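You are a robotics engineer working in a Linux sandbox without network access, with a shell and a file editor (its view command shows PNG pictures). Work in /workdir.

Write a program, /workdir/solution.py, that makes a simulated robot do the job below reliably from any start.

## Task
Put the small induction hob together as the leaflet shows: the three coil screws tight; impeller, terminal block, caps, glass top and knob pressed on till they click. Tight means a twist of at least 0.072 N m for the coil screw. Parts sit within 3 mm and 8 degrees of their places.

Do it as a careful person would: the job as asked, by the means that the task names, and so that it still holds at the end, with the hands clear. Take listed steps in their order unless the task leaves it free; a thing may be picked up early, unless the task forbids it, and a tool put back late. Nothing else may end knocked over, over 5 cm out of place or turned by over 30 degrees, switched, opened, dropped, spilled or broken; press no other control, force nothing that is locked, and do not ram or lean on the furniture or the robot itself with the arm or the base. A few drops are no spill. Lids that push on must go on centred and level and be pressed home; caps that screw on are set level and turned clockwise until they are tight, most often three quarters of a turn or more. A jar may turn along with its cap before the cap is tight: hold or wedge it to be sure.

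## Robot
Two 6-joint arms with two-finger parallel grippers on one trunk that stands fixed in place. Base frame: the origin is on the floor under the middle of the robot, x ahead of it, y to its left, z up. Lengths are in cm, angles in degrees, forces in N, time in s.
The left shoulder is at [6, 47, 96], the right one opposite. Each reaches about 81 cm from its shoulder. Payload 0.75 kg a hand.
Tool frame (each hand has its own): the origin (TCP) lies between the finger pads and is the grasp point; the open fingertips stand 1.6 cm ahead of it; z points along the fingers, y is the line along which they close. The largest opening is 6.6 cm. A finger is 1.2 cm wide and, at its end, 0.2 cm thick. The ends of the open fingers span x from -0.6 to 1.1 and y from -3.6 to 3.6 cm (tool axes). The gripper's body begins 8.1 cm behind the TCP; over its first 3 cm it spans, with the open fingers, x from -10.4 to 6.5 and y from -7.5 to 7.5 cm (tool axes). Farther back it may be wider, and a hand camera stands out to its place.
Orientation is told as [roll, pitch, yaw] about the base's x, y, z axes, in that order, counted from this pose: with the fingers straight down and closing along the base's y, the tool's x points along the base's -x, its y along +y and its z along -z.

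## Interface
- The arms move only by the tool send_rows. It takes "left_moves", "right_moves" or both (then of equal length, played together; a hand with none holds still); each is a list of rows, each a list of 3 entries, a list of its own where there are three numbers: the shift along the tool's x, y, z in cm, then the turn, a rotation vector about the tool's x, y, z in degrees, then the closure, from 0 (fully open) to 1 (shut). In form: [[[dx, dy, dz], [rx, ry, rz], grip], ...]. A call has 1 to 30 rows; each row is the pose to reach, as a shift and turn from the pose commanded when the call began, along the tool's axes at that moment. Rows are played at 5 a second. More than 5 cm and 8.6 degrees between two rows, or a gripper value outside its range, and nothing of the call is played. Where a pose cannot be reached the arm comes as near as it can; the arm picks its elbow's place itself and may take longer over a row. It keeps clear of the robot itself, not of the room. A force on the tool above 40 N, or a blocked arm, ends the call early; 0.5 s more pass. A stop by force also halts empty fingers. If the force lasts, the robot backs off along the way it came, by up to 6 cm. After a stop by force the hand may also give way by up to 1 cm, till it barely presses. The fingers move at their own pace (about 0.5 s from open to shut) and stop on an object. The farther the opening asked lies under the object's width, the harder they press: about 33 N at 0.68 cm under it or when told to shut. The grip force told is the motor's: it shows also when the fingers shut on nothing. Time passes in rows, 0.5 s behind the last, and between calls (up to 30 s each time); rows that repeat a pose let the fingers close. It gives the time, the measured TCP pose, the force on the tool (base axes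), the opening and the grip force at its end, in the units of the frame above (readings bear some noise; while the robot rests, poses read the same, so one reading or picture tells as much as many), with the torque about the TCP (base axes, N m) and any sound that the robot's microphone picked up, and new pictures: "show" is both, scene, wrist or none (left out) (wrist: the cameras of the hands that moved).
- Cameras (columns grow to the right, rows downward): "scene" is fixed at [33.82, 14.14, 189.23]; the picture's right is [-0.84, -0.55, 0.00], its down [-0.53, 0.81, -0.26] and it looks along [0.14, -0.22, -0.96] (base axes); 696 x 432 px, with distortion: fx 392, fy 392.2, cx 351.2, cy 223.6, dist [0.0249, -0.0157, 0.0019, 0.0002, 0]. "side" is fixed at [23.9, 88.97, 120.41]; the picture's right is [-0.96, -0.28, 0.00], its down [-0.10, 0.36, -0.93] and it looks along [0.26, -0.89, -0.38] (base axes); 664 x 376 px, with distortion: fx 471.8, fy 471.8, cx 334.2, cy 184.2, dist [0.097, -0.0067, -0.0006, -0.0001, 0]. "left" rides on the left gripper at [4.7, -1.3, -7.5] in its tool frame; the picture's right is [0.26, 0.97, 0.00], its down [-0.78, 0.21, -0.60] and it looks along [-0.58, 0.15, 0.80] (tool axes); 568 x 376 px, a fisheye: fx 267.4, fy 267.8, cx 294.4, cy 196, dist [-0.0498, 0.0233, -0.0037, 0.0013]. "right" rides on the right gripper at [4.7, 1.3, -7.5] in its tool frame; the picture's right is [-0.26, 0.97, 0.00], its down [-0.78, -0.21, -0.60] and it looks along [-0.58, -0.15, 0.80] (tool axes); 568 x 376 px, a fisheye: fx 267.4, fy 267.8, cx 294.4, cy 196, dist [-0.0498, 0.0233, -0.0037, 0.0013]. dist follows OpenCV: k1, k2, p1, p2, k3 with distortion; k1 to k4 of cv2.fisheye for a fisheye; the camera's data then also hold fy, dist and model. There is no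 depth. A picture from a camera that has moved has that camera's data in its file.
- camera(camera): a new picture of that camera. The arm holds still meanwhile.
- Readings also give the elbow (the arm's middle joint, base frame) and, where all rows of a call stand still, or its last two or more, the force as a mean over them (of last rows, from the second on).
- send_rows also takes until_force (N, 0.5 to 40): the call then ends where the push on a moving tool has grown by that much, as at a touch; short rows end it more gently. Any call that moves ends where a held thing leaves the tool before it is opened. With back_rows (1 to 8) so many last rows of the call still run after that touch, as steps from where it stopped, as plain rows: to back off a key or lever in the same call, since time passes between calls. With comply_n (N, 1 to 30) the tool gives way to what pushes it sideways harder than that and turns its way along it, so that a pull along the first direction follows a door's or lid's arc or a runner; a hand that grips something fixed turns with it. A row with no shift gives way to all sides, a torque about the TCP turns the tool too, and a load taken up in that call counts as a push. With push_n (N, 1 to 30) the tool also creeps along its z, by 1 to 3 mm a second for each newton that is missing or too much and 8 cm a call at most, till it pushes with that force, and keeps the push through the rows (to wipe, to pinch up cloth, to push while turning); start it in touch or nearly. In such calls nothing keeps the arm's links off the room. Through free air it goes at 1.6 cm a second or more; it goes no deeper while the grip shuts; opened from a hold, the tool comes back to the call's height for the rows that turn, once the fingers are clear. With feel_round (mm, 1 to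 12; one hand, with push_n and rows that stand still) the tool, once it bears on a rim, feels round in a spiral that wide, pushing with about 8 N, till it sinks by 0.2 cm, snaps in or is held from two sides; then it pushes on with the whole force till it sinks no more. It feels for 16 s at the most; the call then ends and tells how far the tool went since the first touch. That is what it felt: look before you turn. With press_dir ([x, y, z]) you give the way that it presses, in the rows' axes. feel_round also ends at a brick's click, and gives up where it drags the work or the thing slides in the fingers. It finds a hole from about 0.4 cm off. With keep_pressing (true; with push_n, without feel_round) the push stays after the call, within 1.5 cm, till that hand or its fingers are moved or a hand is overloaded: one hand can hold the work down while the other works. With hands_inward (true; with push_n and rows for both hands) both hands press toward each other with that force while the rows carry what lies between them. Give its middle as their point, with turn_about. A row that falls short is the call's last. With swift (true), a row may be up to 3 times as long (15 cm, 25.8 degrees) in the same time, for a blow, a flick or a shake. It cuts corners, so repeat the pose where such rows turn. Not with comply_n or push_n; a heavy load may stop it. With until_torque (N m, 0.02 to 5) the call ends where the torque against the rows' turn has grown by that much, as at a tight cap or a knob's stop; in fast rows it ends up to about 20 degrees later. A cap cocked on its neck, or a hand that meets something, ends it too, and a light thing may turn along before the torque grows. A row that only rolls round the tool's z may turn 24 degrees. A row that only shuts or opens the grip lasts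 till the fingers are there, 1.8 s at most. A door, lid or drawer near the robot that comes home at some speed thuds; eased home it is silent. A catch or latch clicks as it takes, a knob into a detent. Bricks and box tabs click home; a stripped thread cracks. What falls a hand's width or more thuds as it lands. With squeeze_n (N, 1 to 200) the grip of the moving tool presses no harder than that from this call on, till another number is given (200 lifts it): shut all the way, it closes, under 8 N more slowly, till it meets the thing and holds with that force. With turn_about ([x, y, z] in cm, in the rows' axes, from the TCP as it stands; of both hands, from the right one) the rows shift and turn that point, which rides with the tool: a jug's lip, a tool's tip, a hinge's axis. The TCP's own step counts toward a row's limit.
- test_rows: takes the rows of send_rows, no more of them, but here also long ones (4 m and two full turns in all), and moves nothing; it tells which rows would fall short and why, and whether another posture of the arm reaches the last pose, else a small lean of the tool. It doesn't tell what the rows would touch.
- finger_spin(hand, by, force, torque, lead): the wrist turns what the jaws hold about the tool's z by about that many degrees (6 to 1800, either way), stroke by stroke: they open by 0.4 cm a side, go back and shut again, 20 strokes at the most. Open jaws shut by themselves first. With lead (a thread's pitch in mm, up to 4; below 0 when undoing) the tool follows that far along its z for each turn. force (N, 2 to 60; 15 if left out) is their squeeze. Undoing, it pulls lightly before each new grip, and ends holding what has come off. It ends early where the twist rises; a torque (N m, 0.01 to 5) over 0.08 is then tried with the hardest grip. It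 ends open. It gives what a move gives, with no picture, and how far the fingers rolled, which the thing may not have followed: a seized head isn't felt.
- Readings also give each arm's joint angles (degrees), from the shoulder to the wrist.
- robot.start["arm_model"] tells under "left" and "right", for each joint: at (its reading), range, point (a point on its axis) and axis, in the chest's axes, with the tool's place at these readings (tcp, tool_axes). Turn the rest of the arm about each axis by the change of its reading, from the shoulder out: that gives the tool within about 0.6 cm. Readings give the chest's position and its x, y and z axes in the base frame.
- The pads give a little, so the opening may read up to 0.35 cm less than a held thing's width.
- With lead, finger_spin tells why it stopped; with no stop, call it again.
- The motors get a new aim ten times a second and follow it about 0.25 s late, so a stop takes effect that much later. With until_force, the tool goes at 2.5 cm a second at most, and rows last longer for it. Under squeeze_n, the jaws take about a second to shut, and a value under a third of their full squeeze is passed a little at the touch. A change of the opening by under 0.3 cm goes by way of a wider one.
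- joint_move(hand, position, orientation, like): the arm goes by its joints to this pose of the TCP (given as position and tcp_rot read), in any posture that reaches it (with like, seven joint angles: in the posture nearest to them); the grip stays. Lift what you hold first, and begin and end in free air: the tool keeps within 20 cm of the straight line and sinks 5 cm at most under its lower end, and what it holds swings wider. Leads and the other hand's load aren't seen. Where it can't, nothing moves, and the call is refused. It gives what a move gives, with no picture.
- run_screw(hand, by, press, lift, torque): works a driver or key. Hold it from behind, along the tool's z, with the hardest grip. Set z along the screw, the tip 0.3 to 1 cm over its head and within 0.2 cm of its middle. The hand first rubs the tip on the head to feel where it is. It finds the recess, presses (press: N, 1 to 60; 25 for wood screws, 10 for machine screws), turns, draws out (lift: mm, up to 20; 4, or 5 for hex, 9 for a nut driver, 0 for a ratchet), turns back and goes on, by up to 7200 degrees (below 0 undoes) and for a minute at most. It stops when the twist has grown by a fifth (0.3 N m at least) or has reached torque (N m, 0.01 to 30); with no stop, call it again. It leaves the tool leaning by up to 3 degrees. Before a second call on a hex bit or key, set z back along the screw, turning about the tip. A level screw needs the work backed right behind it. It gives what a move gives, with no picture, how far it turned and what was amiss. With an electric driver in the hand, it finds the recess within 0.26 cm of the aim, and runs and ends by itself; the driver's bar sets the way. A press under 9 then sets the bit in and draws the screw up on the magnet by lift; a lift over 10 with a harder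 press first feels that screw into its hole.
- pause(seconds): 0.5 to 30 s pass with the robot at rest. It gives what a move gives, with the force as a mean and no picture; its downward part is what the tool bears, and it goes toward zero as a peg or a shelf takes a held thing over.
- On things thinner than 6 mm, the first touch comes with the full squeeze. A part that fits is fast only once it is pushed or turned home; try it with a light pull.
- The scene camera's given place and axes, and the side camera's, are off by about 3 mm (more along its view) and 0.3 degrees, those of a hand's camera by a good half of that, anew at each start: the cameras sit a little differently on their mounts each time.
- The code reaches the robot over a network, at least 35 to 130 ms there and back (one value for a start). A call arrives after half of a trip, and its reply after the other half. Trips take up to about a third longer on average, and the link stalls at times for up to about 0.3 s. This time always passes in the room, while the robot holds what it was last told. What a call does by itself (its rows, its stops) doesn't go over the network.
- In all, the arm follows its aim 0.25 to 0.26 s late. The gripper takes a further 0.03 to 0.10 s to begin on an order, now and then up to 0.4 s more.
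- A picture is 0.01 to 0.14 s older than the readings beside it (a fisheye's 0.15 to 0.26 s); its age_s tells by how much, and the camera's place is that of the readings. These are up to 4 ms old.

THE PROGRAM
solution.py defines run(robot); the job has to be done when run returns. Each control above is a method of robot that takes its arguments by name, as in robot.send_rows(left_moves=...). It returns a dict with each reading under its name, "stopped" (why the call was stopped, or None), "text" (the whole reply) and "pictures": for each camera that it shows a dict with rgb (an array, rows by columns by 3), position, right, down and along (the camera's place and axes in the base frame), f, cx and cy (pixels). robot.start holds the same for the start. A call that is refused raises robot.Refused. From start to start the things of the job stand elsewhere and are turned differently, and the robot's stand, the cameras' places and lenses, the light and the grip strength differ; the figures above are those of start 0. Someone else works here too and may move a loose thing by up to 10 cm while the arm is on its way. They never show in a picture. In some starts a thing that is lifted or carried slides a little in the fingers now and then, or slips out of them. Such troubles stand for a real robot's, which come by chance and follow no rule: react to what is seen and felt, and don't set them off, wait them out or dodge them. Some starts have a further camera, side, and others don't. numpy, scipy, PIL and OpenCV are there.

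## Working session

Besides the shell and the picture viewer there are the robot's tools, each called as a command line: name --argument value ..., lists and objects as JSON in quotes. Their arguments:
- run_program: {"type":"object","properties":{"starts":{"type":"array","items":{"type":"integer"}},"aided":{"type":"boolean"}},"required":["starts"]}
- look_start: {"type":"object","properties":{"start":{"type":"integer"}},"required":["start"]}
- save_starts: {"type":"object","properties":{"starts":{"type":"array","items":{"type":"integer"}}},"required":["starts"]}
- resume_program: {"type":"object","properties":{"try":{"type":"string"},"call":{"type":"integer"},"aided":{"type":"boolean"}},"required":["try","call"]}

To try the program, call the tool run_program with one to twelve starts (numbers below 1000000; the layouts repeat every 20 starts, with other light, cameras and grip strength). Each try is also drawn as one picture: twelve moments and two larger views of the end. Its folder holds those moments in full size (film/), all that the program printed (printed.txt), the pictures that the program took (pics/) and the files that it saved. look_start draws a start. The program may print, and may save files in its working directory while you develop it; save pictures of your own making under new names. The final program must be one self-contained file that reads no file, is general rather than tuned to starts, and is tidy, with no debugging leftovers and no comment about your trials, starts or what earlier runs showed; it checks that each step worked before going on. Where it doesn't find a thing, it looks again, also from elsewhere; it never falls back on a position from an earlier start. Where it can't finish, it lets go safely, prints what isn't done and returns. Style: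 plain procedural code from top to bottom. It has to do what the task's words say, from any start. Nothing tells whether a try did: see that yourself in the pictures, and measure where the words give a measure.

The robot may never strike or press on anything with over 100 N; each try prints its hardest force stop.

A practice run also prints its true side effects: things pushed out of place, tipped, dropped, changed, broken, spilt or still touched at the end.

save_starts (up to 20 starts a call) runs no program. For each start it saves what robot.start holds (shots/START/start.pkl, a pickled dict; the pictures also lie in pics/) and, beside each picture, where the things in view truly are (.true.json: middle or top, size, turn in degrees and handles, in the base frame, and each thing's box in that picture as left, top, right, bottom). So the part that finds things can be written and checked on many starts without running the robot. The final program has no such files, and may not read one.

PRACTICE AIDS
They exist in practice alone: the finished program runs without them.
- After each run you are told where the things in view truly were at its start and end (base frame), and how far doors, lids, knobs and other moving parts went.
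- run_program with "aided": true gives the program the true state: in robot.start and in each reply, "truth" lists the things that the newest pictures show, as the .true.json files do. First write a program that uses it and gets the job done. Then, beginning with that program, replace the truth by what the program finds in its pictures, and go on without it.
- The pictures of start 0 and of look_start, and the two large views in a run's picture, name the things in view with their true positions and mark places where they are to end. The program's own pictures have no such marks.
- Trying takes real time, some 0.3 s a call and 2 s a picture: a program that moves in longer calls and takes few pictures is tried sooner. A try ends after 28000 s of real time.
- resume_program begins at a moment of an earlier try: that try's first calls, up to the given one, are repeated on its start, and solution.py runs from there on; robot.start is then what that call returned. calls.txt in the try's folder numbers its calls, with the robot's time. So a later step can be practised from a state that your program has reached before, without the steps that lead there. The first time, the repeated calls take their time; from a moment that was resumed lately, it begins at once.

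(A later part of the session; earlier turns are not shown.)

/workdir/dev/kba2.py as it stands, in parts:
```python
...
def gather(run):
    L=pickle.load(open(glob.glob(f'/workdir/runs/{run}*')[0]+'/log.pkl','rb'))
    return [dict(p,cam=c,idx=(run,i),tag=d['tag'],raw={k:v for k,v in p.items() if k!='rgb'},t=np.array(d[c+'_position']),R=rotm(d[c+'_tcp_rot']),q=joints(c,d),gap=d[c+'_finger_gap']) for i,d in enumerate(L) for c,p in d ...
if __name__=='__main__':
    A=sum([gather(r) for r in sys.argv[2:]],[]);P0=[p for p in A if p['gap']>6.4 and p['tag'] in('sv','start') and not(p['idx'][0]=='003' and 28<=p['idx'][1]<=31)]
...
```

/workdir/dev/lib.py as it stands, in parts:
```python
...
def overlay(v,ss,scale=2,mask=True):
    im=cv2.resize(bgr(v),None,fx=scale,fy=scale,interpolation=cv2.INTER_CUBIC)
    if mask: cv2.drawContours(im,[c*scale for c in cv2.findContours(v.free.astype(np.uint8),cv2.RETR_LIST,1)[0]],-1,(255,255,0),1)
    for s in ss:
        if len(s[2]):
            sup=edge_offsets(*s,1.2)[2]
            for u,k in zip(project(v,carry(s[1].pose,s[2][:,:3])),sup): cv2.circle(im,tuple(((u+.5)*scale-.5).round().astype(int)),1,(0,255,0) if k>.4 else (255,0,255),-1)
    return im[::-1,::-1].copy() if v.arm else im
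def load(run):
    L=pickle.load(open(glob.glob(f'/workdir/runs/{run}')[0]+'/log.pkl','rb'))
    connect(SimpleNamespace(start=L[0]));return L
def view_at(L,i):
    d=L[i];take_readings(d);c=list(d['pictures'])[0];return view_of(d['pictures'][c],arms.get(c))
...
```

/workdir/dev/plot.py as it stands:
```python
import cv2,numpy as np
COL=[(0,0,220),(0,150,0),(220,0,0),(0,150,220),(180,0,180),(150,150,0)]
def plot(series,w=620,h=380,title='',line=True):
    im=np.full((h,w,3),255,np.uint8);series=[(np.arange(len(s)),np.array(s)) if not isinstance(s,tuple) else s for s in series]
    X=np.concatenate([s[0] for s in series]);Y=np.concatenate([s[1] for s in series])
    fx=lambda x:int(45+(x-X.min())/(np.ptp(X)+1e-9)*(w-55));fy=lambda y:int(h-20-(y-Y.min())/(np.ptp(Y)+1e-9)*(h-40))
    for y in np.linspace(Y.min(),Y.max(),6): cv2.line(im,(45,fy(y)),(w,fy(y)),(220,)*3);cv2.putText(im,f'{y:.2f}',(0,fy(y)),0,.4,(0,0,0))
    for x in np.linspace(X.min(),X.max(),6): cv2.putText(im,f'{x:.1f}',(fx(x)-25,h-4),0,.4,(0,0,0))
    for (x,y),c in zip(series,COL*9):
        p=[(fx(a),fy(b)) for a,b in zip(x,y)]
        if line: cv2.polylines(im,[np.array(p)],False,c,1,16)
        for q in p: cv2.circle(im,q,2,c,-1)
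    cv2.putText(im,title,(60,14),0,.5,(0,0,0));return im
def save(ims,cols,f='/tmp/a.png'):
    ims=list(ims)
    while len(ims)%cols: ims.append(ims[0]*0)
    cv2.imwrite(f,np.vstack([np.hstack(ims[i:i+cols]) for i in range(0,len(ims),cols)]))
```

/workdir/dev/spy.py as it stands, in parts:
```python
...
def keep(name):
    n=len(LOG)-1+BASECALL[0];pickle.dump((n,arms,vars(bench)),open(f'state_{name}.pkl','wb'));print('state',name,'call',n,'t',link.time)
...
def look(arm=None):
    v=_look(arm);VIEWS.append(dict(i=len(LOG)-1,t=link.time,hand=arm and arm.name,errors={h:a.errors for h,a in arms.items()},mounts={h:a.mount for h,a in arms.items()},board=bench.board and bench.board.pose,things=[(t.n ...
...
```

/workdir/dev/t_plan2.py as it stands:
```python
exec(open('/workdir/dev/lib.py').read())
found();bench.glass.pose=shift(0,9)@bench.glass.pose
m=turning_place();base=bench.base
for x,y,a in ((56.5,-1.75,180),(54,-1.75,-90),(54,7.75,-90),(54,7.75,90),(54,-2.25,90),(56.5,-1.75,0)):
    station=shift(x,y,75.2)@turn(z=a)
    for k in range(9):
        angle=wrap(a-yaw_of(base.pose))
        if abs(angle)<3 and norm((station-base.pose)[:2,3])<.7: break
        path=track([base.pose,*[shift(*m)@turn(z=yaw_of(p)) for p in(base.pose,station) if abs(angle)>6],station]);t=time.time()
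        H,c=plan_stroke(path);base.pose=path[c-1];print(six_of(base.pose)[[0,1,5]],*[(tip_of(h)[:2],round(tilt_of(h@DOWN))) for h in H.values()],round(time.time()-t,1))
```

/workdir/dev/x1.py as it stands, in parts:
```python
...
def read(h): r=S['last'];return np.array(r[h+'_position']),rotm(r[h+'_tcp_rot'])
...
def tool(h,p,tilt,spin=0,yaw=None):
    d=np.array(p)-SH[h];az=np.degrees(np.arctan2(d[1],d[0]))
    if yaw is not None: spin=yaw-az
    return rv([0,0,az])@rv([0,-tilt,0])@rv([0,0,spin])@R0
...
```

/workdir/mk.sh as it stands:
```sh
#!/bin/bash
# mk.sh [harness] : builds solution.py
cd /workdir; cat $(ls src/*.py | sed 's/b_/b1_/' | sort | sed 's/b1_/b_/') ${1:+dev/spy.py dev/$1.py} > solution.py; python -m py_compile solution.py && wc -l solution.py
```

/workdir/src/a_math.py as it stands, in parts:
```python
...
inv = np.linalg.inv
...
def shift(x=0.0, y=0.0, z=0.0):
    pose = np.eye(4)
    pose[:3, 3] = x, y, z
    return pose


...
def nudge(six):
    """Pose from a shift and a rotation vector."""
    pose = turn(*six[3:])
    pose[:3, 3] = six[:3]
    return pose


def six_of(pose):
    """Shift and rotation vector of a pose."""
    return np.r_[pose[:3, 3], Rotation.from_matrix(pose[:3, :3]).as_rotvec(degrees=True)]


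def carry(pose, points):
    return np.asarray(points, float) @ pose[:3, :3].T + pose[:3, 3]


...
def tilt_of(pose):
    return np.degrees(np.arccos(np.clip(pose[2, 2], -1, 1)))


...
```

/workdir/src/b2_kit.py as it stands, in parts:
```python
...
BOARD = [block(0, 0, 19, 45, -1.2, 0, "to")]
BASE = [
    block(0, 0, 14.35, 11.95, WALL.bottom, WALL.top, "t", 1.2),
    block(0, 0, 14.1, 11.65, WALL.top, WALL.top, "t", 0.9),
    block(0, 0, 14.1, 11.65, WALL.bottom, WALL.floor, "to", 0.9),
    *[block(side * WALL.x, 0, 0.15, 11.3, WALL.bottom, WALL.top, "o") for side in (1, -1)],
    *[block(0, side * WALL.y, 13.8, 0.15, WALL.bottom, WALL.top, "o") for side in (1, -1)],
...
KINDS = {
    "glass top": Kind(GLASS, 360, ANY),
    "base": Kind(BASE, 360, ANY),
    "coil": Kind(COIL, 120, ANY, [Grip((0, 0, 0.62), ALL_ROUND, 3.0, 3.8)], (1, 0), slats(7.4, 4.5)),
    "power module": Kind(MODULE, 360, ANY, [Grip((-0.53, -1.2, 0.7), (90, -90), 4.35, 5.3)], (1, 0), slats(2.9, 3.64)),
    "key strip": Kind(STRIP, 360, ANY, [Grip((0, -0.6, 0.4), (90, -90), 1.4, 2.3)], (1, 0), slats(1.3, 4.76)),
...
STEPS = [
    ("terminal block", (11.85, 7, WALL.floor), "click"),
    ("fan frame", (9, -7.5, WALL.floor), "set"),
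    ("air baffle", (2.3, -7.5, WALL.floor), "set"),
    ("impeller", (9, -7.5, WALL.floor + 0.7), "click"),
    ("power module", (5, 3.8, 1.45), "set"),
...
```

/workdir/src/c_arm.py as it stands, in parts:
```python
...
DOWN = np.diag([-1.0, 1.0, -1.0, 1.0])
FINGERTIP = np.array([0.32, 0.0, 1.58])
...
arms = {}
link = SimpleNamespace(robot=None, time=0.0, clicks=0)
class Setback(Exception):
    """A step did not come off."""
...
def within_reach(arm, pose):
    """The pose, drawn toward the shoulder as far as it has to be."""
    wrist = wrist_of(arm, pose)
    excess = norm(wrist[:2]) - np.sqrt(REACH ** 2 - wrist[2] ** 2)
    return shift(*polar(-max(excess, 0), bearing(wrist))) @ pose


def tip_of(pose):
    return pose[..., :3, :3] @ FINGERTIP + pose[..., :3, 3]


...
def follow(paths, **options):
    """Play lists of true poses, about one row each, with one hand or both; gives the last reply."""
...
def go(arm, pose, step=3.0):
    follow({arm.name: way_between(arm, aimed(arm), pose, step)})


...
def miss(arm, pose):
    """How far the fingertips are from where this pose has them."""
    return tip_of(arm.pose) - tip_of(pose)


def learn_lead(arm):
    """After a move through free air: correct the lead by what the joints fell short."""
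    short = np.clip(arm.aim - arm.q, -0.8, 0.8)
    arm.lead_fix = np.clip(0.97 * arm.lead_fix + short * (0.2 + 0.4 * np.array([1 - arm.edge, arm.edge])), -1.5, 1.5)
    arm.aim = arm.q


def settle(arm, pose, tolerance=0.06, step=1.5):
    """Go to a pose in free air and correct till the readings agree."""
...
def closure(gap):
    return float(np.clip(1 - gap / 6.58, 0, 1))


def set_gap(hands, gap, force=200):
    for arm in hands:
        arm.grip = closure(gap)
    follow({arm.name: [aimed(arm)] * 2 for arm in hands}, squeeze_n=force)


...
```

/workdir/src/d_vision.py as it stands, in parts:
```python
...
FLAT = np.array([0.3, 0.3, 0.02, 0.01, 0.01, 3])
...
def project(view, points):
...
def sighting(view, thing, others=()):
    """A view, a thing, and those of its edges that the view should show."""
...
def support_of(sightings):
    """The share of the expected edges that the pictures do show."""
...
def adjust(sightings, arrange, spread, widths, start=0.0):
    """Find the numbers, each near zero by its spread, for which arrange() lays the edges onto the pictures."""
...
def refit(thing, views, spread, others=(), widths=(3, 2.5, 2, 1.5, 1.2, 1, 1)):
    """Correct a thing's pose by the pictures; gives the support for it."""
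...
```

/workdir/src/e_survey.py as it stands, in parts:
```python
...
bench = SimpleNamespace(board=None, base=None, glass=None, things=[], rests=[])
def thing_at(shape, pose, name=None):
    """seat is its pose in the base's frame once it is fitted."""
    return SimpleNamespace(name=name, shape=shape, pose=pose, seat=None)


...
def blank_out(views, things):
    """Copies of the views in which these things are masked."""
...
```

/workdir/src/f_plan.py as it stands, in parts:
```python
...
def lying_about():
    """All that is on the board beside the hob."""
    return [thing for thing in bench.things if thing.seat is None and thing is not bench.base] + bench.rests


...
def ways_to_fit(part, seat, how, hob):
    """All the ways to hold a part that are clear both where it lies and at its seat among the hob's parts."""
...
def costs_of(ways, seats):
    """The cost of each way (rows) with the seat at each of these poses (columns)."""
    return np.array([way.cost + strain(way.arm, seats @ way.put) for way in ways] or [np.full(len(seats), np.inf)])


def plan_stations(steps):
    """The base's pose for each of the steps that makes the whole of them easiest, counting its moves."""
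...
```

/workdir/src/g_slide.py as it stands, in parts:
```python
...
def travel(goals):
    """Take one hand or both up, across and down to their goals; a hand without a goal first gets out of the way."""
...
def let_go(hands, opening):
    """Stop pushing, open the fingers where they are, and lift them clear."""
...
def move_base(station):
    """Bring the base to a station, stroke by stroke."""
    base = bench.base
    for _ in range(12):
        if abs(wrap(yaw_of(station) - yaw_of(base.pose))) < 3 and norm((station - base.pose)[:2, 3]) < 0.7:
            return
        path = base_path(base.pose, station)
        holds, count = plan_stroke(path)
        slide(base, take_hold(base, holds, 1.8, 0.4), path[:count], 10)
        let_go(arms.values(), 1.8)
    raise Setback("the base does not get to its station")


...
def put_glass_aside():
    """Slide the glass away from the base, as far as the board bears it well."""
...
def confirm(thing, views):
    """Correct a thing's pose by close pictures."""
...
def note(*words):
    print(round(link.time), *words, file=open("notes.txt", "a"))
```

```bash
cd /workdir && sed -i 's/path=track(.*station\]);t=/path=base_path(base.pose,station);t=/' dev/t_plan2.py && python dev/t_plan2.py | sed 's/array//g'
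cat > dev/x5.py <<'E'
RESUME='/workdir/runs/019_start18/state_survey.pkl'
def main():
    put_glass_aside();keep('glass')
    S=plan_stations(STEPS);move_base(S[0]);keep('base')
E
./mk.sh x5
```

```text
[ 59.25   1.75 -66.  ] (([-14.2,   9.7]), 19) (([ -4.84, -11.8 ]), 12) 0.4
[  59.5     1.75 -117.  ] (([-14.2 ,  -7.76]), 15) (([14.2, -9.7]), 15) 0.3
[ 56.5   -1.75 180.  ] (([  4.84, -11.8 ]), 12) (([14.2 ,  3.88]), 12) 0.3
[ 58.25   1.75 -99.  ] (([ -2.42, -11.8 ]), 19) (([14.2 ,  1.94]), 12) 0.4
[ 54.    -1.75 -90.  ] (([-14.2,  -9.7]), 12) (([14.2, -9.7]), 12) 0.3
[ 54.     7.75 -90.  ] (([-14.2 ,  -7.76]), 0) (([14.2, -9.7]), 12) 0.4
[  58.75    1.75 -174.  ] (([ -0. , -11.8]), 12) (([14.2 ,  3.88]), 19) 0.5
[ 59.5    1.75 162.  ] (([ 12.1, -11.8]), 0) (([12.1, 11.8]), 12) 0.4
[ 58.5    1.75 105.  ] (([14.2 , -5.82]), 19) (([ 2.42, 11.8 ]), 12) 0.3
[54.    7.75 90.  ] (([14.2,  9.7]), 0) (([-14.2,   9.7]), 15) 0.3
[54.   -2.25 90.  ] (([14.2 ,  7.76]), 0) (([-14.2,   9.7]), 12) 0.4
[58.75  1.75  6.  ] (([ 0. , 11.8]), 12) (([-14.2 ,  -3.88]), 19) 0.5
[56.5  -1.75  0.  ] (([-12.1,  11.8]), 0) (([-12.1, -11.8]), 12) 0.3
1388 solution.py
```

resume_program --try "019_start18" --call 31 --aided true

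```text
start 18: the program ran to its end; ended at 161 s after 67 calls; force stops 0; side effects: none; picture: runs/020_start18/film.png
truly, at the start (base frame, cm): cooling fan frame middle [69.8, -41.5, 76.0], turned -90.0 degrees; green power module middle [49.8, -23.5, 77.1], turned -90.0 degrees; key and display strip middle [39.8, -1.5, 78.1], turned -90.0 degrees; touch key spring middle [52.8, -34.5, 76.0], turned -90.0 degrees; touch key spring middle [52.8, -39.0, 76.0], turned -90.0 degrees; air baffle middle [46.8, -41.5, 76.3], turned -90.0 degrees; induction coil middle [65.4, -25.5, 76.8], turned -90.0 degrees; sensor holder middle [52.8, -43.5, 75.9], turned -90.0 degrees; heat sensor middle [40.8, -32.5, 76.0], turned -90.0 degrees; fan impeller middle [60.3, -41.5, 75.9], turned -90.0 degrees; red retaining cap middle [39.8, 15.0, 75.8], turned -90.0 degrees; red retaining cap middle [39.8, 19.4, 75.8], turned -90.0 degrees; red retaining cap middle [39.8, 23.8, 75.8], turned -90.0 degrees; red retaining cap middle [39.8, 28.2, 75.8], turned -90.0 degrees; mains terminal block middle [46.8, -34.0, 76.0], turned -90.0 degrees; coil screw middle [40.8, -17.5, 75.8], turned -90.0 degrees
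truly, at the end (base frame, cm): cooling fan frame middle [69.8, -41.5, 76.0], turned -90.0 degrees; green power module middle [49.8, -23.5, 77.1], turned -90.0 degrees; key and display strip middle [39.8, -1.5, 78.1], turned -90.0 degrees; touch key spring middle [52.8, -34.5, 76.0], turned -90.0 degrees; touch key spring middle [52.8, -39.0, 76.0], turned -90.0 degrees; air baffle middle [46.8, -41.5, 76.3], turned -90.0 degrees; induction coil middle [65.4, -25.5, 76.8], turned -90.0 degrees; sensor holder middle [52.8, -43.5, 75.9], turned -90.0 degrees; heat sensor middle [40.8, -32.5, 76.0], turned -90.0 degrees; fan impeller middle [60.3, -41.5, 75.9], turned -90.0 degrees; red retaining cap middle [39.8, 15.0, 75.8], turned -90.0 degrees; red retaining cap middle [39.8, 19.4, 75.8], turned -90.0 degrees; red retaining cap middle [39.8, 23.8, 75.8], turned -90.0 degrees; red retaining cap middle [39.8, 28.2, 75.8], turned -90.0 degrees; mains terminal block middle [46.8, -34.0, 76.0], turned -90.0 degrees; glass hob top middle [59.0, 36.4, 76.5], turned -89.0 degrees
state glass call 43 t 73.3
state base call 98 t 160.6
```

```bash
cd /workdir; cat runs/020*/notes.txt
```

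```text
61 confirm glass top 0.85 [ 0.11 -0.01 -0.08 -0.07  0.09  0.1 ]
66 slide [58.44 29.03 -0.53] [58.6  30.    0.16] [-0.01  0.98  0.  ] [-0.14  3.  ]
68 slide [58.47 32.52 -0.62] [58.6  32.46  0.16] [-0.05 -0.05 -0.01] [0.13 3.48]
69 slide [58.82 35.71  1.18] [58.6  34.91  0.16] [ 0.02 -0.8   0.  ] [0.14 3.45]
70 slide [58.79 36.39  0.17] [58.61 36.55  0.16] [-0.18  0.16  0.01] [-0.73  2.89]
86 confirm base 0.78 [0.03 0.01 0.05 0.07 0.15 0.07]
92 slide [59.09  1.49  1.39] [58.93  1.03  0.17] [ 0.08 -0.51  0.01 -0.2  -0.14 -0.03] [-1.22  7.24  2.59  2.65]
94 slide [58.97  2.31  9.46] [58.55  1.85  6.17] [ 0.27 -0.51  0.   -0.65  0.33  0.02] [-5.41  5.46  3.38 -4.7 ]
95 slide [58.92  1.99 17.56] [58.8   1.85 15.17] [ 0.4  -0.07 -0.02 -0.39  0.38  0.03] [-5.07  3.16  4.37 -5.01]
96 slide [59.69  2.13 26.81] [59.55  1.85 24.17] [ 0.4  -0.13 -0.04 -0.52  0.24  0.02] [-4.91  3.29  6.33 -3.82]
97 slide [60.04  2.04 34.9 ] [60.05  1.85 33.17] [ 0.35 -0.02 -0.06 -0.29  0.09  0.03] [-5.36  1.79  6.04 -2.85]
98 slide [60.14  2.15 44.32] [60.05  1.85 42.17] [ 0.3  -0.01 -0.06 -0.52 -0.03 -0.03] [-6.16  1.08  5.9  -1.73]
100 slide [59.98  2.13 51.9 ] [59.8   1.85 51.17] [-0.06 -0.11 -0.07 -0.33 -0.27  0.03] [-6.51 -0.28  5.22 -0.74]
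101 slide [59.52  2.1  60.49] [59.3   1.85 60.17] [-0.19 -0.13 -0.1  -0.28 -0.29  0.04] [-6.91 -1.18  4.93  0.13]
102 slide [58.66  2.19 69.56] [58.55  1.85 69.17] [-0.09 -0.21 -0.07 -0.18 -0.4   0.02] [-7.25 -2.19  4.57  1.19]
103 slide [58.13  2.   75.87] [58.05  1.85 75.17] [-0.05  0.05 -0.12 -0.22 -0.21  0.05] [-6.83 -3.67  4.13  1.74]
104 slide [57.76  2.08 82.08] [57.8   1.85 81.17] [ 0.07  0.01 -0.12 -0.15 -0.29  0.07] [-6.52 -4.22  4.34  2.77]
118 confirm base 0.63 [ 0.31 -0.03  0.12 -0.01  0.    0.15]
124 slide [59.77  1.53 81.63] [59.3   1.85 82.08] [-0.6   0.23  0.01 -0.37  0.26  0.02] [ 5.5  -1.82  3.86 -1.6 ]
126 slide [58.28  2.11 91.95] [58.55  1.85 90.99] [ 0.5  -0.09 -0.03  0.02 -0.1   0.01] [-6.82  1.11  3.65 -0.39]
127 slide [ 57.52   1.98 101.53] [57.8   1.85 99.91] [ 0.61  0.22 -0.02 -0.17  0.04  0.02] [-5.94 -0.39  4.6  -0.02]
128 slide [ 58.25   1.97 110.15] [ 58.3    1.85 108.83] [ 0.28  0.21 -0.02 -0.33 -0.02  0.04] [-3.87 -0.95  5.8   1.05]
129 slide [ 59.13   2.01 118.64] [ 59.05   1.85 117.75] [ 0.04  0.07 -0.02 -0.35 -0.14  0.03] [-3.51 -1.56  5.32  1.79]
140 confirm base 0.79 [ 0.09 -0.12  0.12  0.14 -0.09  0.  ]
146 slide [ 60.02   2.17 127.98] [ 59.55   1.85 124.5 ] [ 0.42 -0.1  -0.05 -0.66  0.42 -0.03] [-6.06  3.82  7.13 -4.81]
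148 slide [ 60.14   2.28 135.64] [ 60.05   1.85 133.29] [ 0.48 -0.2  -0.06 -0.29  0.06 -0.04] [-6.64  2.47  6.64 -3.38]
149 slide [ 60.07   2.26 144.29] [ 60.05   1.85 142.08] [ 0.48 -0.11 -0.07 -0.27  0.02 -0.03] [-6.75  1.31  6.42 -2.39]
150 slide [ 59.93   2.23 153.15] [ 60.05   1.85 150.87] [ 0.59  0.01 -0.08 -0.2  -0.01 -0.05] [-6.7   0.21  6.7  -1.27]
151 slide [ 59.12   2.17 161.63] [ 59.3    1.85 159.66] [ 0.52  0.08 -0.07 -0.15 -0.04 -0.04] [-6.88 -0.93  5.57 -0.15]
152 slide [ 58.5    2.13 169.75] [ 58.55   1.85 168.45] [ 0.23  0.02 -0.1  -0.19 -0.14 -0.03] [-6.81 -1.82  5.83  1.1 ]
154 slide [ 58.01   2.09 178.54] [ 58.05   1.85 177.24] [ 0.18  0.09 -0.11 -0.21 -0.15 -0.03] [-6.49 -2.84  5.9   2.2 ]
155 slide [ 57.7    0.22 179.38] [  57.66    0.84 -179.83] [-0.12  0.43 -0.14  0.12  0.56 -0.05] [ 2.52 -3.59 -4.62 -5.76]
156 slide [ 56.59  -1.08 179.6 ] [  56.7    -0.66 -179.83] [ 0.05  0.3  -0.15  0.24  0.36 -0.04] [-1.12 -2.53 -5.88 -3.55]
157 slide [ 55.98  -2.1  179.3 ] [  56.06   -1.66 -179.83] [-0.02  0.24 -0.16  0.26  0.35 -0.03] [-0.4  -2.61 -5.65 -3.92]
```

```bash
cd /workdir && head -2 runs/020*/calls.txt; tail -1 runs/020*/calls.txt; sed -i 's/path\[:count\], 10)/path[:count], 8.5)/' src/g_slide.py
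cat > src/h_fit.py <<'E'
# ----------------------------------------------------------------------------
# Picking parts up and setting them in
# ----------------------------------------------------------------------------

def top_of(shape):
    return max(solid.z1 for solid in shape)


def refit_part(part, views, spread, widths=(5, 4, 3, 2, 1.5, 1, 1)):
    before = part.pose
    support = refit(part, views, np.multiply(spread, (1, 1, 1, 1, 1, bool(KINDS[part.name].period) + 1e-4)), bench.things, widths)
    note("refit", part.name, round(support, 2), six_of(inv(before) @ part.pose))
    return support


def pick_up(part, way):
    """Take a part up; gives its pose in the tool's frame."""
    arm, grip = way.arm, way.grip
    arm.grip = closure(grip.opening)
    travel({arm.name: shift(z=3.5) @ part.pose @ way.take})
    if refit_part(part, [look(arm)], FLAT) < 0.4:
        raise Setback(f"the {part.name} is not where it was")
    goal = part.pose @ way.take
    settle(arm, shift(z=1.4) @ goal, 0.1)
    go(arm, shift(z=0.3) @ goal, 0.5)
    learn_lead(arm)
    go(arm, goal, 0.3)
    note("at grasp", miss(arm, goal), arm.force)
    if miss(arm, goal)[2] > 0.25:
        raise Setback(f"the fingers landed on the {part.name}")
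    set_gap([arm], 0)
    note("closed", miss(arm, goal), arm.gap)
    if abs(arm.gap - grip.width) > 0.25:
        raise Setback(f"the fingers missed the {part.name}")
    held = shift(*-(miss(arm, goal) @ goal[:3, :3]) * (1, 0, 1)) @ inv(way.take)
    go(arm, within_reach(arm, shift(z=3) @ goal), 0.7)
    return held


def see_in_hand(part, held, view):
    """Correct a held part's pose in the tool's frame; it can shift and swing between the pads."""
    pivot = shift(*FINGERTIP - (0, 0, 0.4))

    def arrange(numbers):
        part.pose = view.tool.pose @ pivot @ nudge(numbers) @ inv(pivot) @ held

    arrange(np.zeros(6))
    sightings = [sighting(view, part, bench.things)]
    loose = KINDS[part.name].period > 0
    numbers = adjust(sightings, arrange, (0.15, 0.03, 0.08, 0.3 + loose, 1 + 3 * loose, 0.01 + 2 * loose), (6, 5, 4, 3, 2, 1.5, 1, 1))
    note("in hand", round(support_of(sightings), 2), numbers)
    return inv(view.tool.pose) @ part.pose


def set_in(part, way, held, seat):
    """Bring a held part over its seat and lower it; gives how far it stays above."""
    arm, base = way.arm, bench.base
    held = held @ way.take @ inv(way.put)
    travel({arm.name: shift(z=4) @ base.pose @ seat @ inv(held)})
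    views = []
    for height in (1.7, 1.4):
        view = look(arm)
        held = see_in_hand(part, held, view)
        views += blank_out([view], [part])
        confirm(base, views)
        VIEWS[-1]["after"] = [(t.name, t.pose) for t in bench.things]
        goal = base.pose @ seat @ inv(held)
        settle(arm, shift(z=height) @ goal, 0.06 if height < 1.5 else 0.3)
    for height in (1.0, 0.7, 0.4, 0.15, -0.1):
        go(arm, shift(z=height) @ goal, 0.3)
        note("down", height, miss(arm, goal), arm.force)
        if miss(arm, goal)[2] > height + 0.22:
            break
    part.pose = arm.pose @ held
    look(arm)
    return goal


def press(arm, forces):
    """Press down harder and harder till there is a click; gives whether there was."""
    clicks = link.clicks
    for force in forces:
        arm.load = np.array([0, 0, -force])
        follow({arm.name: [shift(z=-0.05) @ arm.pose] * 3})
        note("press", force, tip_of(arm.pose), arm.force)
        if link.clicks > clicks:
            break
    arm.load = np.zeros(3)
    return link.clicks > clicks


def fit_part(name, place, how):
    part, seat = next(thing for thing in lying_about() if thing.name == name), shift(*place)
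    hob = [thing_at(BASE, np.eye(4))] + [thing_at(thing.shape, thing.seat) for thing in bench.things if thing.seat is not None]
    ways = ways_to_fit(part, seat, how, hob)
    way = ways[costs_of(ways, (bench.base.pose @ seat)[None]).argmin()]
    note("----", name, way.arm.name, round(tilt_of(way.take @ DOWN)))
    goal = set_in(part, way, pick_up(part, way), seat)
    if how == "click":
        press(way.arm, (5, 10, 15, 20))
    let_go([way.arm], way.grip.opening)
    part.pose = bench.base.pose @ seat
    view = look(way.arm)
    confirm(bench.base, [view])
    part.pose = bench.base.pose @ seat
    refit_part(part, [view], (0.05, 0.05, 0.3, 2, 2, 2))
    VIEWS[-1]["after"] = [(t.name, t.pose) for t in bench.things]
    part.seat = seat


E
cat > dev/x5.py <<'E'
RESUME='/workdir/runs/020_start18/state_base.pkl'
def main():
    S=plan_stations(STEPS)
    for i in range(0,4):
        move_base(S[i]);keep(f'at{i}');fit_part(*STEPS[i])
    keep('end')
E
./mk.sh x5
cat > dev/show.py <<'E'
# show.py RUN cols size zoom idx... : crops round the fingertips with the model's edges; size 0 = whole
exec(open('/workdir/dev/lib.py').read())
def recorded(run):
    global L,VW
    L=pickle.load(open(glob.glob(f'/workdir/runs/{run}*')[0]+'/log.pkl','rb'));VW=pickle.load(open(glob.glob(f'/workdir/runs/{run}*')[0]+'/views.pkl','rb'));load('016_start1')
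def get(k,after=True):
    d=VW[k]
    for h,a in arms.items(): a.errors=d['errors'][h];a.mount=d['mounts'][h]
    v=view_at(L,d['i']);bench.board=thing_at(BOARD,d['board'])
    bench.things=[thing_at(KINDS[t[0]].shape,t[1],t[0]) for t in (d.get('after',d['things']) if after else d['things'])]
    for t,u in zip(bench.things,d['things']): t.seat=u[2]
    if bench.things: bench.glass,bench.base=bench.things[:2]
    return v
def crop(v,k,size,zoom,marks=True,at=None):
    im=overlay(v,[sighting(v,t,bench.things) for t in bench.things] if marks else [],zoom,False)
    if size:
        u=project(v,carry(v.tool.pose,(.8,0,3)) if at is None else at);u=(np.array(v.image.shape[1::-1])-1-u)*zoom
        im=cv2.getRectSubPix(im,(int(size*zoom),int(size*zoom*.8)),tuple(u))
    cv2.putText(im,str(k),(5,22),0,.7,(0,255,255),2);return im
if __name__=='__main__' and len(sys.argv)>4 and 'show' in sys.argv[0]:
    recorded(sys.argv[1]);ims=[]
    for a in sys.argv[5:]:
        k=int(a.strip('n'));ims.append(crop(get(k),k,int(sys.argv[3]),int(sys.argv[4]),'n' not in a))
    save(ims,int(sys.argv[2]))
E
sed -i 's/    print(round(link.time), \*words/    print(round(link.time), f"v{len(VIEWS) - 1}", *words/' src/g_slide.py; ./mk.sh x5
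```

```text
1 0.8 s joint_move
2 6.0 s send_rows
98 160.6 s send_rows
1500 solution.py
1500 solution.py
```

resume_program --try "020_start18" --call 98 --aided true

```text
start 18: the program ran to its end; ended at 400 s after 160 calls; force stops 0; side effects: none; picture: runs/021_start18/film.png
truly, at the start (base frame, cm): cooling fan frame middle [69.8, -41.5, 76.0], turned -90.0 degrees; green power module middle [49.8, -23.5, 77.1], turned -90.0 degrees; key and display strip middle [39.8, -1.5, 78.1], turned -90.0 degrees; touch key spring middle [52.8, -34.5, 76.0], turned -90.0 degrees; touch key spring middle [52.8, -39.0, 76.0], turned -90.0 degrees; air baffle middle [46.8, -41.5, 76.3], turned -90.0 degrees; induction coil middle [65.4, -25.5, 76.8], turned -90.0 degrees; sensor holder middle [52.8, -43.5, 75.9], turned -90.0 degrees; heat sensor middle [40.8, -32.5, 76.0], turned -90.0 degrees; fan impeller middle [60.3, -41.5, 75.9], turned -90.0 degrees; red retaining cap middle [39.8, 15.0, 75.8], turned -90.0 degrees; red retaining cap middle [39.8, 19.4, 75.8], turned -90.0 degrees; red retaining cap middle [39.8, 23.8, 75.8], turned -90.0 degrees; red retaining cap middle [39.8, 28.2, 75.8], turned -90.0 degrees; mains terminal block middle [46.8, -34.0, 76.0], turned -90.0 degrees; coil screw middle [40.8, -17.5, 75.8], turned -90.0 degrees
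truly, at the end (base frame, cm): cooling fan frame middle [46.4, -11.2, 77.2], turned 180.0 degrees; green power module middle [49.8, -23.5, 77.1], turned -90.0 degrees; key and display strip middle [39.8, -1.5, 78.1], turned -90.0 degrees; touch key spring middle [52.8, -34.5, 76.0], turned -90.0 degrees; touch key spring middle [52.8, -39.0, 76.0], turned -90.0 degrees; air baffle middle [46.4, -4.4, 77.5], turned 180.0 degrees; induction coil middle [65.4, -25.5, 76.8], turned -90.0 degrees; sensor holder middle [52.8, -43.5, 75.9], turned -90.0 degrees; heat sensor middle [40.8, -32.5, 76.0], turned -90.0 degrees; fan impeller middle [46.4, -11.2, 77.9], turned -45.0 degrees; red retaining cap middle [39.8, 15.0, 75.8], turned -90.0 degrees; red retaining cap middle [39.8, 19.4, 75.8], turned -90.0 degrees; red retaining cap middle [39.8, 23.8, 75.8], turned -90.0 degrees; red retaining cap middle [39.8, 28.2, 75.8], turned -90.0 degrees; mains terminal block middle [60.8, -14.1, 77.3], turned -180.0 degrees; coil screw middle [40.8, -17.5, 75.8], turned -90.0 degrees
state at0 call 98 t 160.6
  [25] heard: snap
state at1 call 167 t 270.8
state at2 call 199 t 317.4
state at3 call 231 t 361.8
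  [155] heard: snap
state end call 258 t 400.3
```

```bash
cd /workdir; grep -v slide runs/021*/notes.txt
```

```text
161 v-1 ---- terminal block right 0
178 v0 refit terminal block 0.87 [-0.05  0.05  0.   -0.    0.   -0.15]
184 v0 at grasp [ 0.04 -0.1  -0.01] [1.3 0.3 1.8]
185 v0 closed [ 0.04 -0.15 -0.03] 3.54
196 v1 in hand 0.83 [ 0.   -0.   -0.09  0.36  0.44  0.22]
196 v1 confirm base 0.82 [ 0.09  0.11  0.08 -0.11 -0.01 -0.02]
199 v2 in hand 0.83 [ 0.02  0.   -0.05  0.17 -0.44 -0.06]
199 v2 confirm base 0.84 [-0.01  0.01 -0.02 -0.16  0.03 -0.08]
204 v2 down 1.0 [-0.   -0.1   1.04] [ 0.  -0.2  3.2]
205 v2 down 0.7 [-0.17 -0.    0.52] [-2.7 -0.9  2.1]
206 v2 down 0.4 [-0.15 -0.02  0.3 ] [-1.4 -0.3  2.1]
208 v2 down 0.15 [-0.08  0.01  0.23] [-0.7  0.2  4.6]
209 v2 down -0.1 [-0.12  0.04  0.14] [-3.4 -2.3  8.8]
211 v3 press 5 [43.77 -9.04 76.61] [ 2.12  2.55 -1.82]
212 v3 press 10 [43.82 -9.13 76.7 ] [-4.11 -3.7  -0.5 ]
214 v3 press 15 [43.8  -9.12 76.59] [-4.68 -3.83 12.79]
215 v3 press 20 [43.81 -9.12 76.57] [-6.65 -5.52 24.22]
219 v4 confirm base 0.85 [-0.02  0.02  0.01 -0.04  0.01  0.16]
219 v4 refit terminal block 0.83 [0.08 0.02 0.27 0.59 0.2  0.3 ]
227 v6 confirm base 0.71 [ 0.07  0.07  0.01 -0.04 -0.08  0.28]
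259 v8 confirm base 0.77 [ 0.03 -0.09  0.11  0.01 -0.02 -0.7 ]
271 v8 ---- fan frame right 25
281 v9 refit fan frame 0.78 [ 0.06 -0.01 -0.02  0.   -0.    0.46]
288 v9 at grasp [0.09 0.11 0.13] [-8.7  0.5  2.1]
289 v9 closed [0.12 0.11 0.11] 0.26
298 v10 in hand 0.65 [-0.03 -0.02 -0.01 -1.11 -1.48 -2.55]
298 v10 confirm base 0.82 [-0.02 -0.01  0.1   0.02 -0.02  0.32]
300 v11 in hand 0.66 [ 0.   -0.    0.01 -0.08 -0.2  -0.27]
300 v11 confirm base 0.69 [ 0.04  0.02 -0.01  0.04  0.05 -0.09]
307 v11 down 1.0 [-0.05 -0.09  0.96] [-2.2 -2.8  2.1]
308 v11 down 0.7 [ 0.   -0.05  0.6 ] [-2.7 -2.4  1.7]
309 v11 down 0.4 [-0.02 -0.04  0.34] [-2.1 -2.4  1.5]
311 v11 down 0.15 [ 0.   -0.04  0.1 ] [-0.1 -1.7  2.1]
312 v11 down -0.1 [ 0.02 -0.04  0.03] [-1.6 -2.3  3.4]
317 v13 confirm base 0.7 [-0.02  0.03 -0.02 -0.01  0.02 -0.03]
317 v13 refit fan frame 0.71 [ 0.01  0.03 -0.01  0.52 -0.78 -0.27]
317 v13 ---- air baffle right 14
325 v14 refit air baffle 0.91 [ 0.04 -0.01 -0.   -0.    0.    0.04]
331 v14 at grasp [0.04 0.05 0.06] [-4.3 -0.5  1.5]
332 v14 closed [0.06 0.05 0.04] 0.17
340 v15 in hand 0.64 [-0.04 -0.    0.02 -0.25 -1.78  0.38]
340 v15 confirm base 0.67 [ 0.03  0.   -0.01  0.05  0.16  0.06]
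344 v16 in hand 0.76 [-0.04 -0.    0.01 -0.27 -0.97 -0.2 ]
344 v16 confirm base 0.66 [ 0.01 -0.01 -0.01  0.06  0.11  0.04]
351 v16 down 1.0 [-0.02 -0.05  1.08] [-2.6 -2.1  3.6]
352 v16 down 0.7 [ 0.09 -0.03  0.91] [-0.1 -0.4  3.2]
354 v16 down 0.4 [ 0.07 -0.05  0.48] [0.7 1.  1.8]
355 v16 down 0.15 [ 0.07 -0.03  0.28] [1.7 2.  2.8]
357 v16 down -0.1 [ 0.09 -0.03  0.15] [0.4 0.8 5.5]
362 v18 confirm base 0.64 [-0.02 -0.01  0.02  0.04  0.06 -0.1 ]
362 v18 refit air baffle 0.9 [ 0.01  0.01  0.06 -0.61  0.4   0.02]
362 v18 ---- impeller right 0
369 v19 refit impeller 0.89 [ 0.    0.03 -0.    0.    0.   -0.  ]
374 v19 at grasp [0.29 0.03 0.06] [-0.4  0.4  1.3]
375 v19 closed [ 0.18 -0.05  0.  ] 2.29
383 v20 in hand 0.67 [ 0.12 -0.    0.01 -0.    0.07 -0.  ]
383 v20 confirm base 0.81 [-0.05 -0.25  0.02 -0.02  0.    0.37]
385 v21 in hand 0.74 [-0.   -0.    0.02 -0.01  0.17 -0.  ]
385 v21 confirm base 0.79 [ 0.02 -0.02  0.01 -0.06 -0.01 -0.08]
389 v21 down 1.0 [-0.12 -0.17  0.99] [-5.7 -5.9  4.3]
391 v21 down 0.7 [-0.09 -0.16  0.98] [-6.6 -5.4  6.8]
392 v22 press 5 [ 45.96 -11.    78.72] [ 3.93  3.34 -0.38]
394 v22 press 10 [ 45.98 -10.98  78.11] [0.59 1.2  4.81]
395 v22 press 15 [ 46.09 -10.9   77.97] [-2.93 -2.35 18.05]
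396 v22 press 20 [ 46.11 -10.89  77.96] [-6.97 -6.13 25.5 ]
400 v23 confirm base 0.67 [ 0.09  0.13  0.09  0.08  0.01 -0.68]
400 v23 refit impeller 0.68 [ 0.06  0.1   0.23 -4.26  0.7  -0.  ]
```

```bash
cd /workdir && ls && cat mk.sh && wc -l src/* dev/* && cat src/a_math* src/b_solids* src/b2_kit*
```

```text
__pycache__
dev
mk.sh
pics
runs
shots
solution.py
src
start0
#!/bin/bash
# mk.sh [harness] : builds solution.py
cd /workdir; cat $(ls src/*.py | sed 's/b_/b1_/' | sort | sed 's/b1_/b_/') ${1:+dev/spy.py dev/$1.py} > solution.py; python -m py_compile solution.py && wc -l solution.py
     67 src/a_math.py
    125 src/b2_kit.py
    124 src/b_solids.py
    231 src/c_arm.py
    235 src/d_vision.py
    212 src/e_survey.py
    150 src/f_plan.py
    208 src/g_slide.py
    110 src/h_fit.py
    107 dev/b_old.py
     93 dev/ba.py
      3 dev/cal17.pkl
      0 dev/cals0.pkl
      0 dev/cals1.pkl
      3 dev/cals10.pkl
      0 dev/cals18.pkl
     36 dev/cam.py
      0 dev/data
     19 dev/e1.py
     20 dev/e2.py
     32 dev/e3.py
     13 dev/e4.py
      9 dev/e5.py
     11 dev/e6.py
     17 dev/e7.py
     10 dev/e8.py
     18 dev/e9.py
     47 dev/fing.py
     12 dev/g17.py
     57 dev/geo.py
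     26 dev/kba.py
     38 dev/kba2.py
     19 dev/kin.py
     32 dev/lib.py
      0 dev/masks.pkl
     15 dev/mont.py
     16 dev/orth.py
     17 dev/plot.py
     47 dev/shapefit.py
     24 dev/show.py
     32 dev/spy.py
     17 dev/t_cal.py
     14 dev/t_find.py
     11 dev/t_plan.py
     10 dev/t_plan2.py
      7 dev/t_shape.py
     19 dev/t_true.py
     43 dev/x0.py
     72 dev/x1.py
     25 dev/x2.py
     24 dev/x3.py
     18 dev/x4.py
      6 dev/x5.py
   2501 totalwc: dev/data: Is a directory
```

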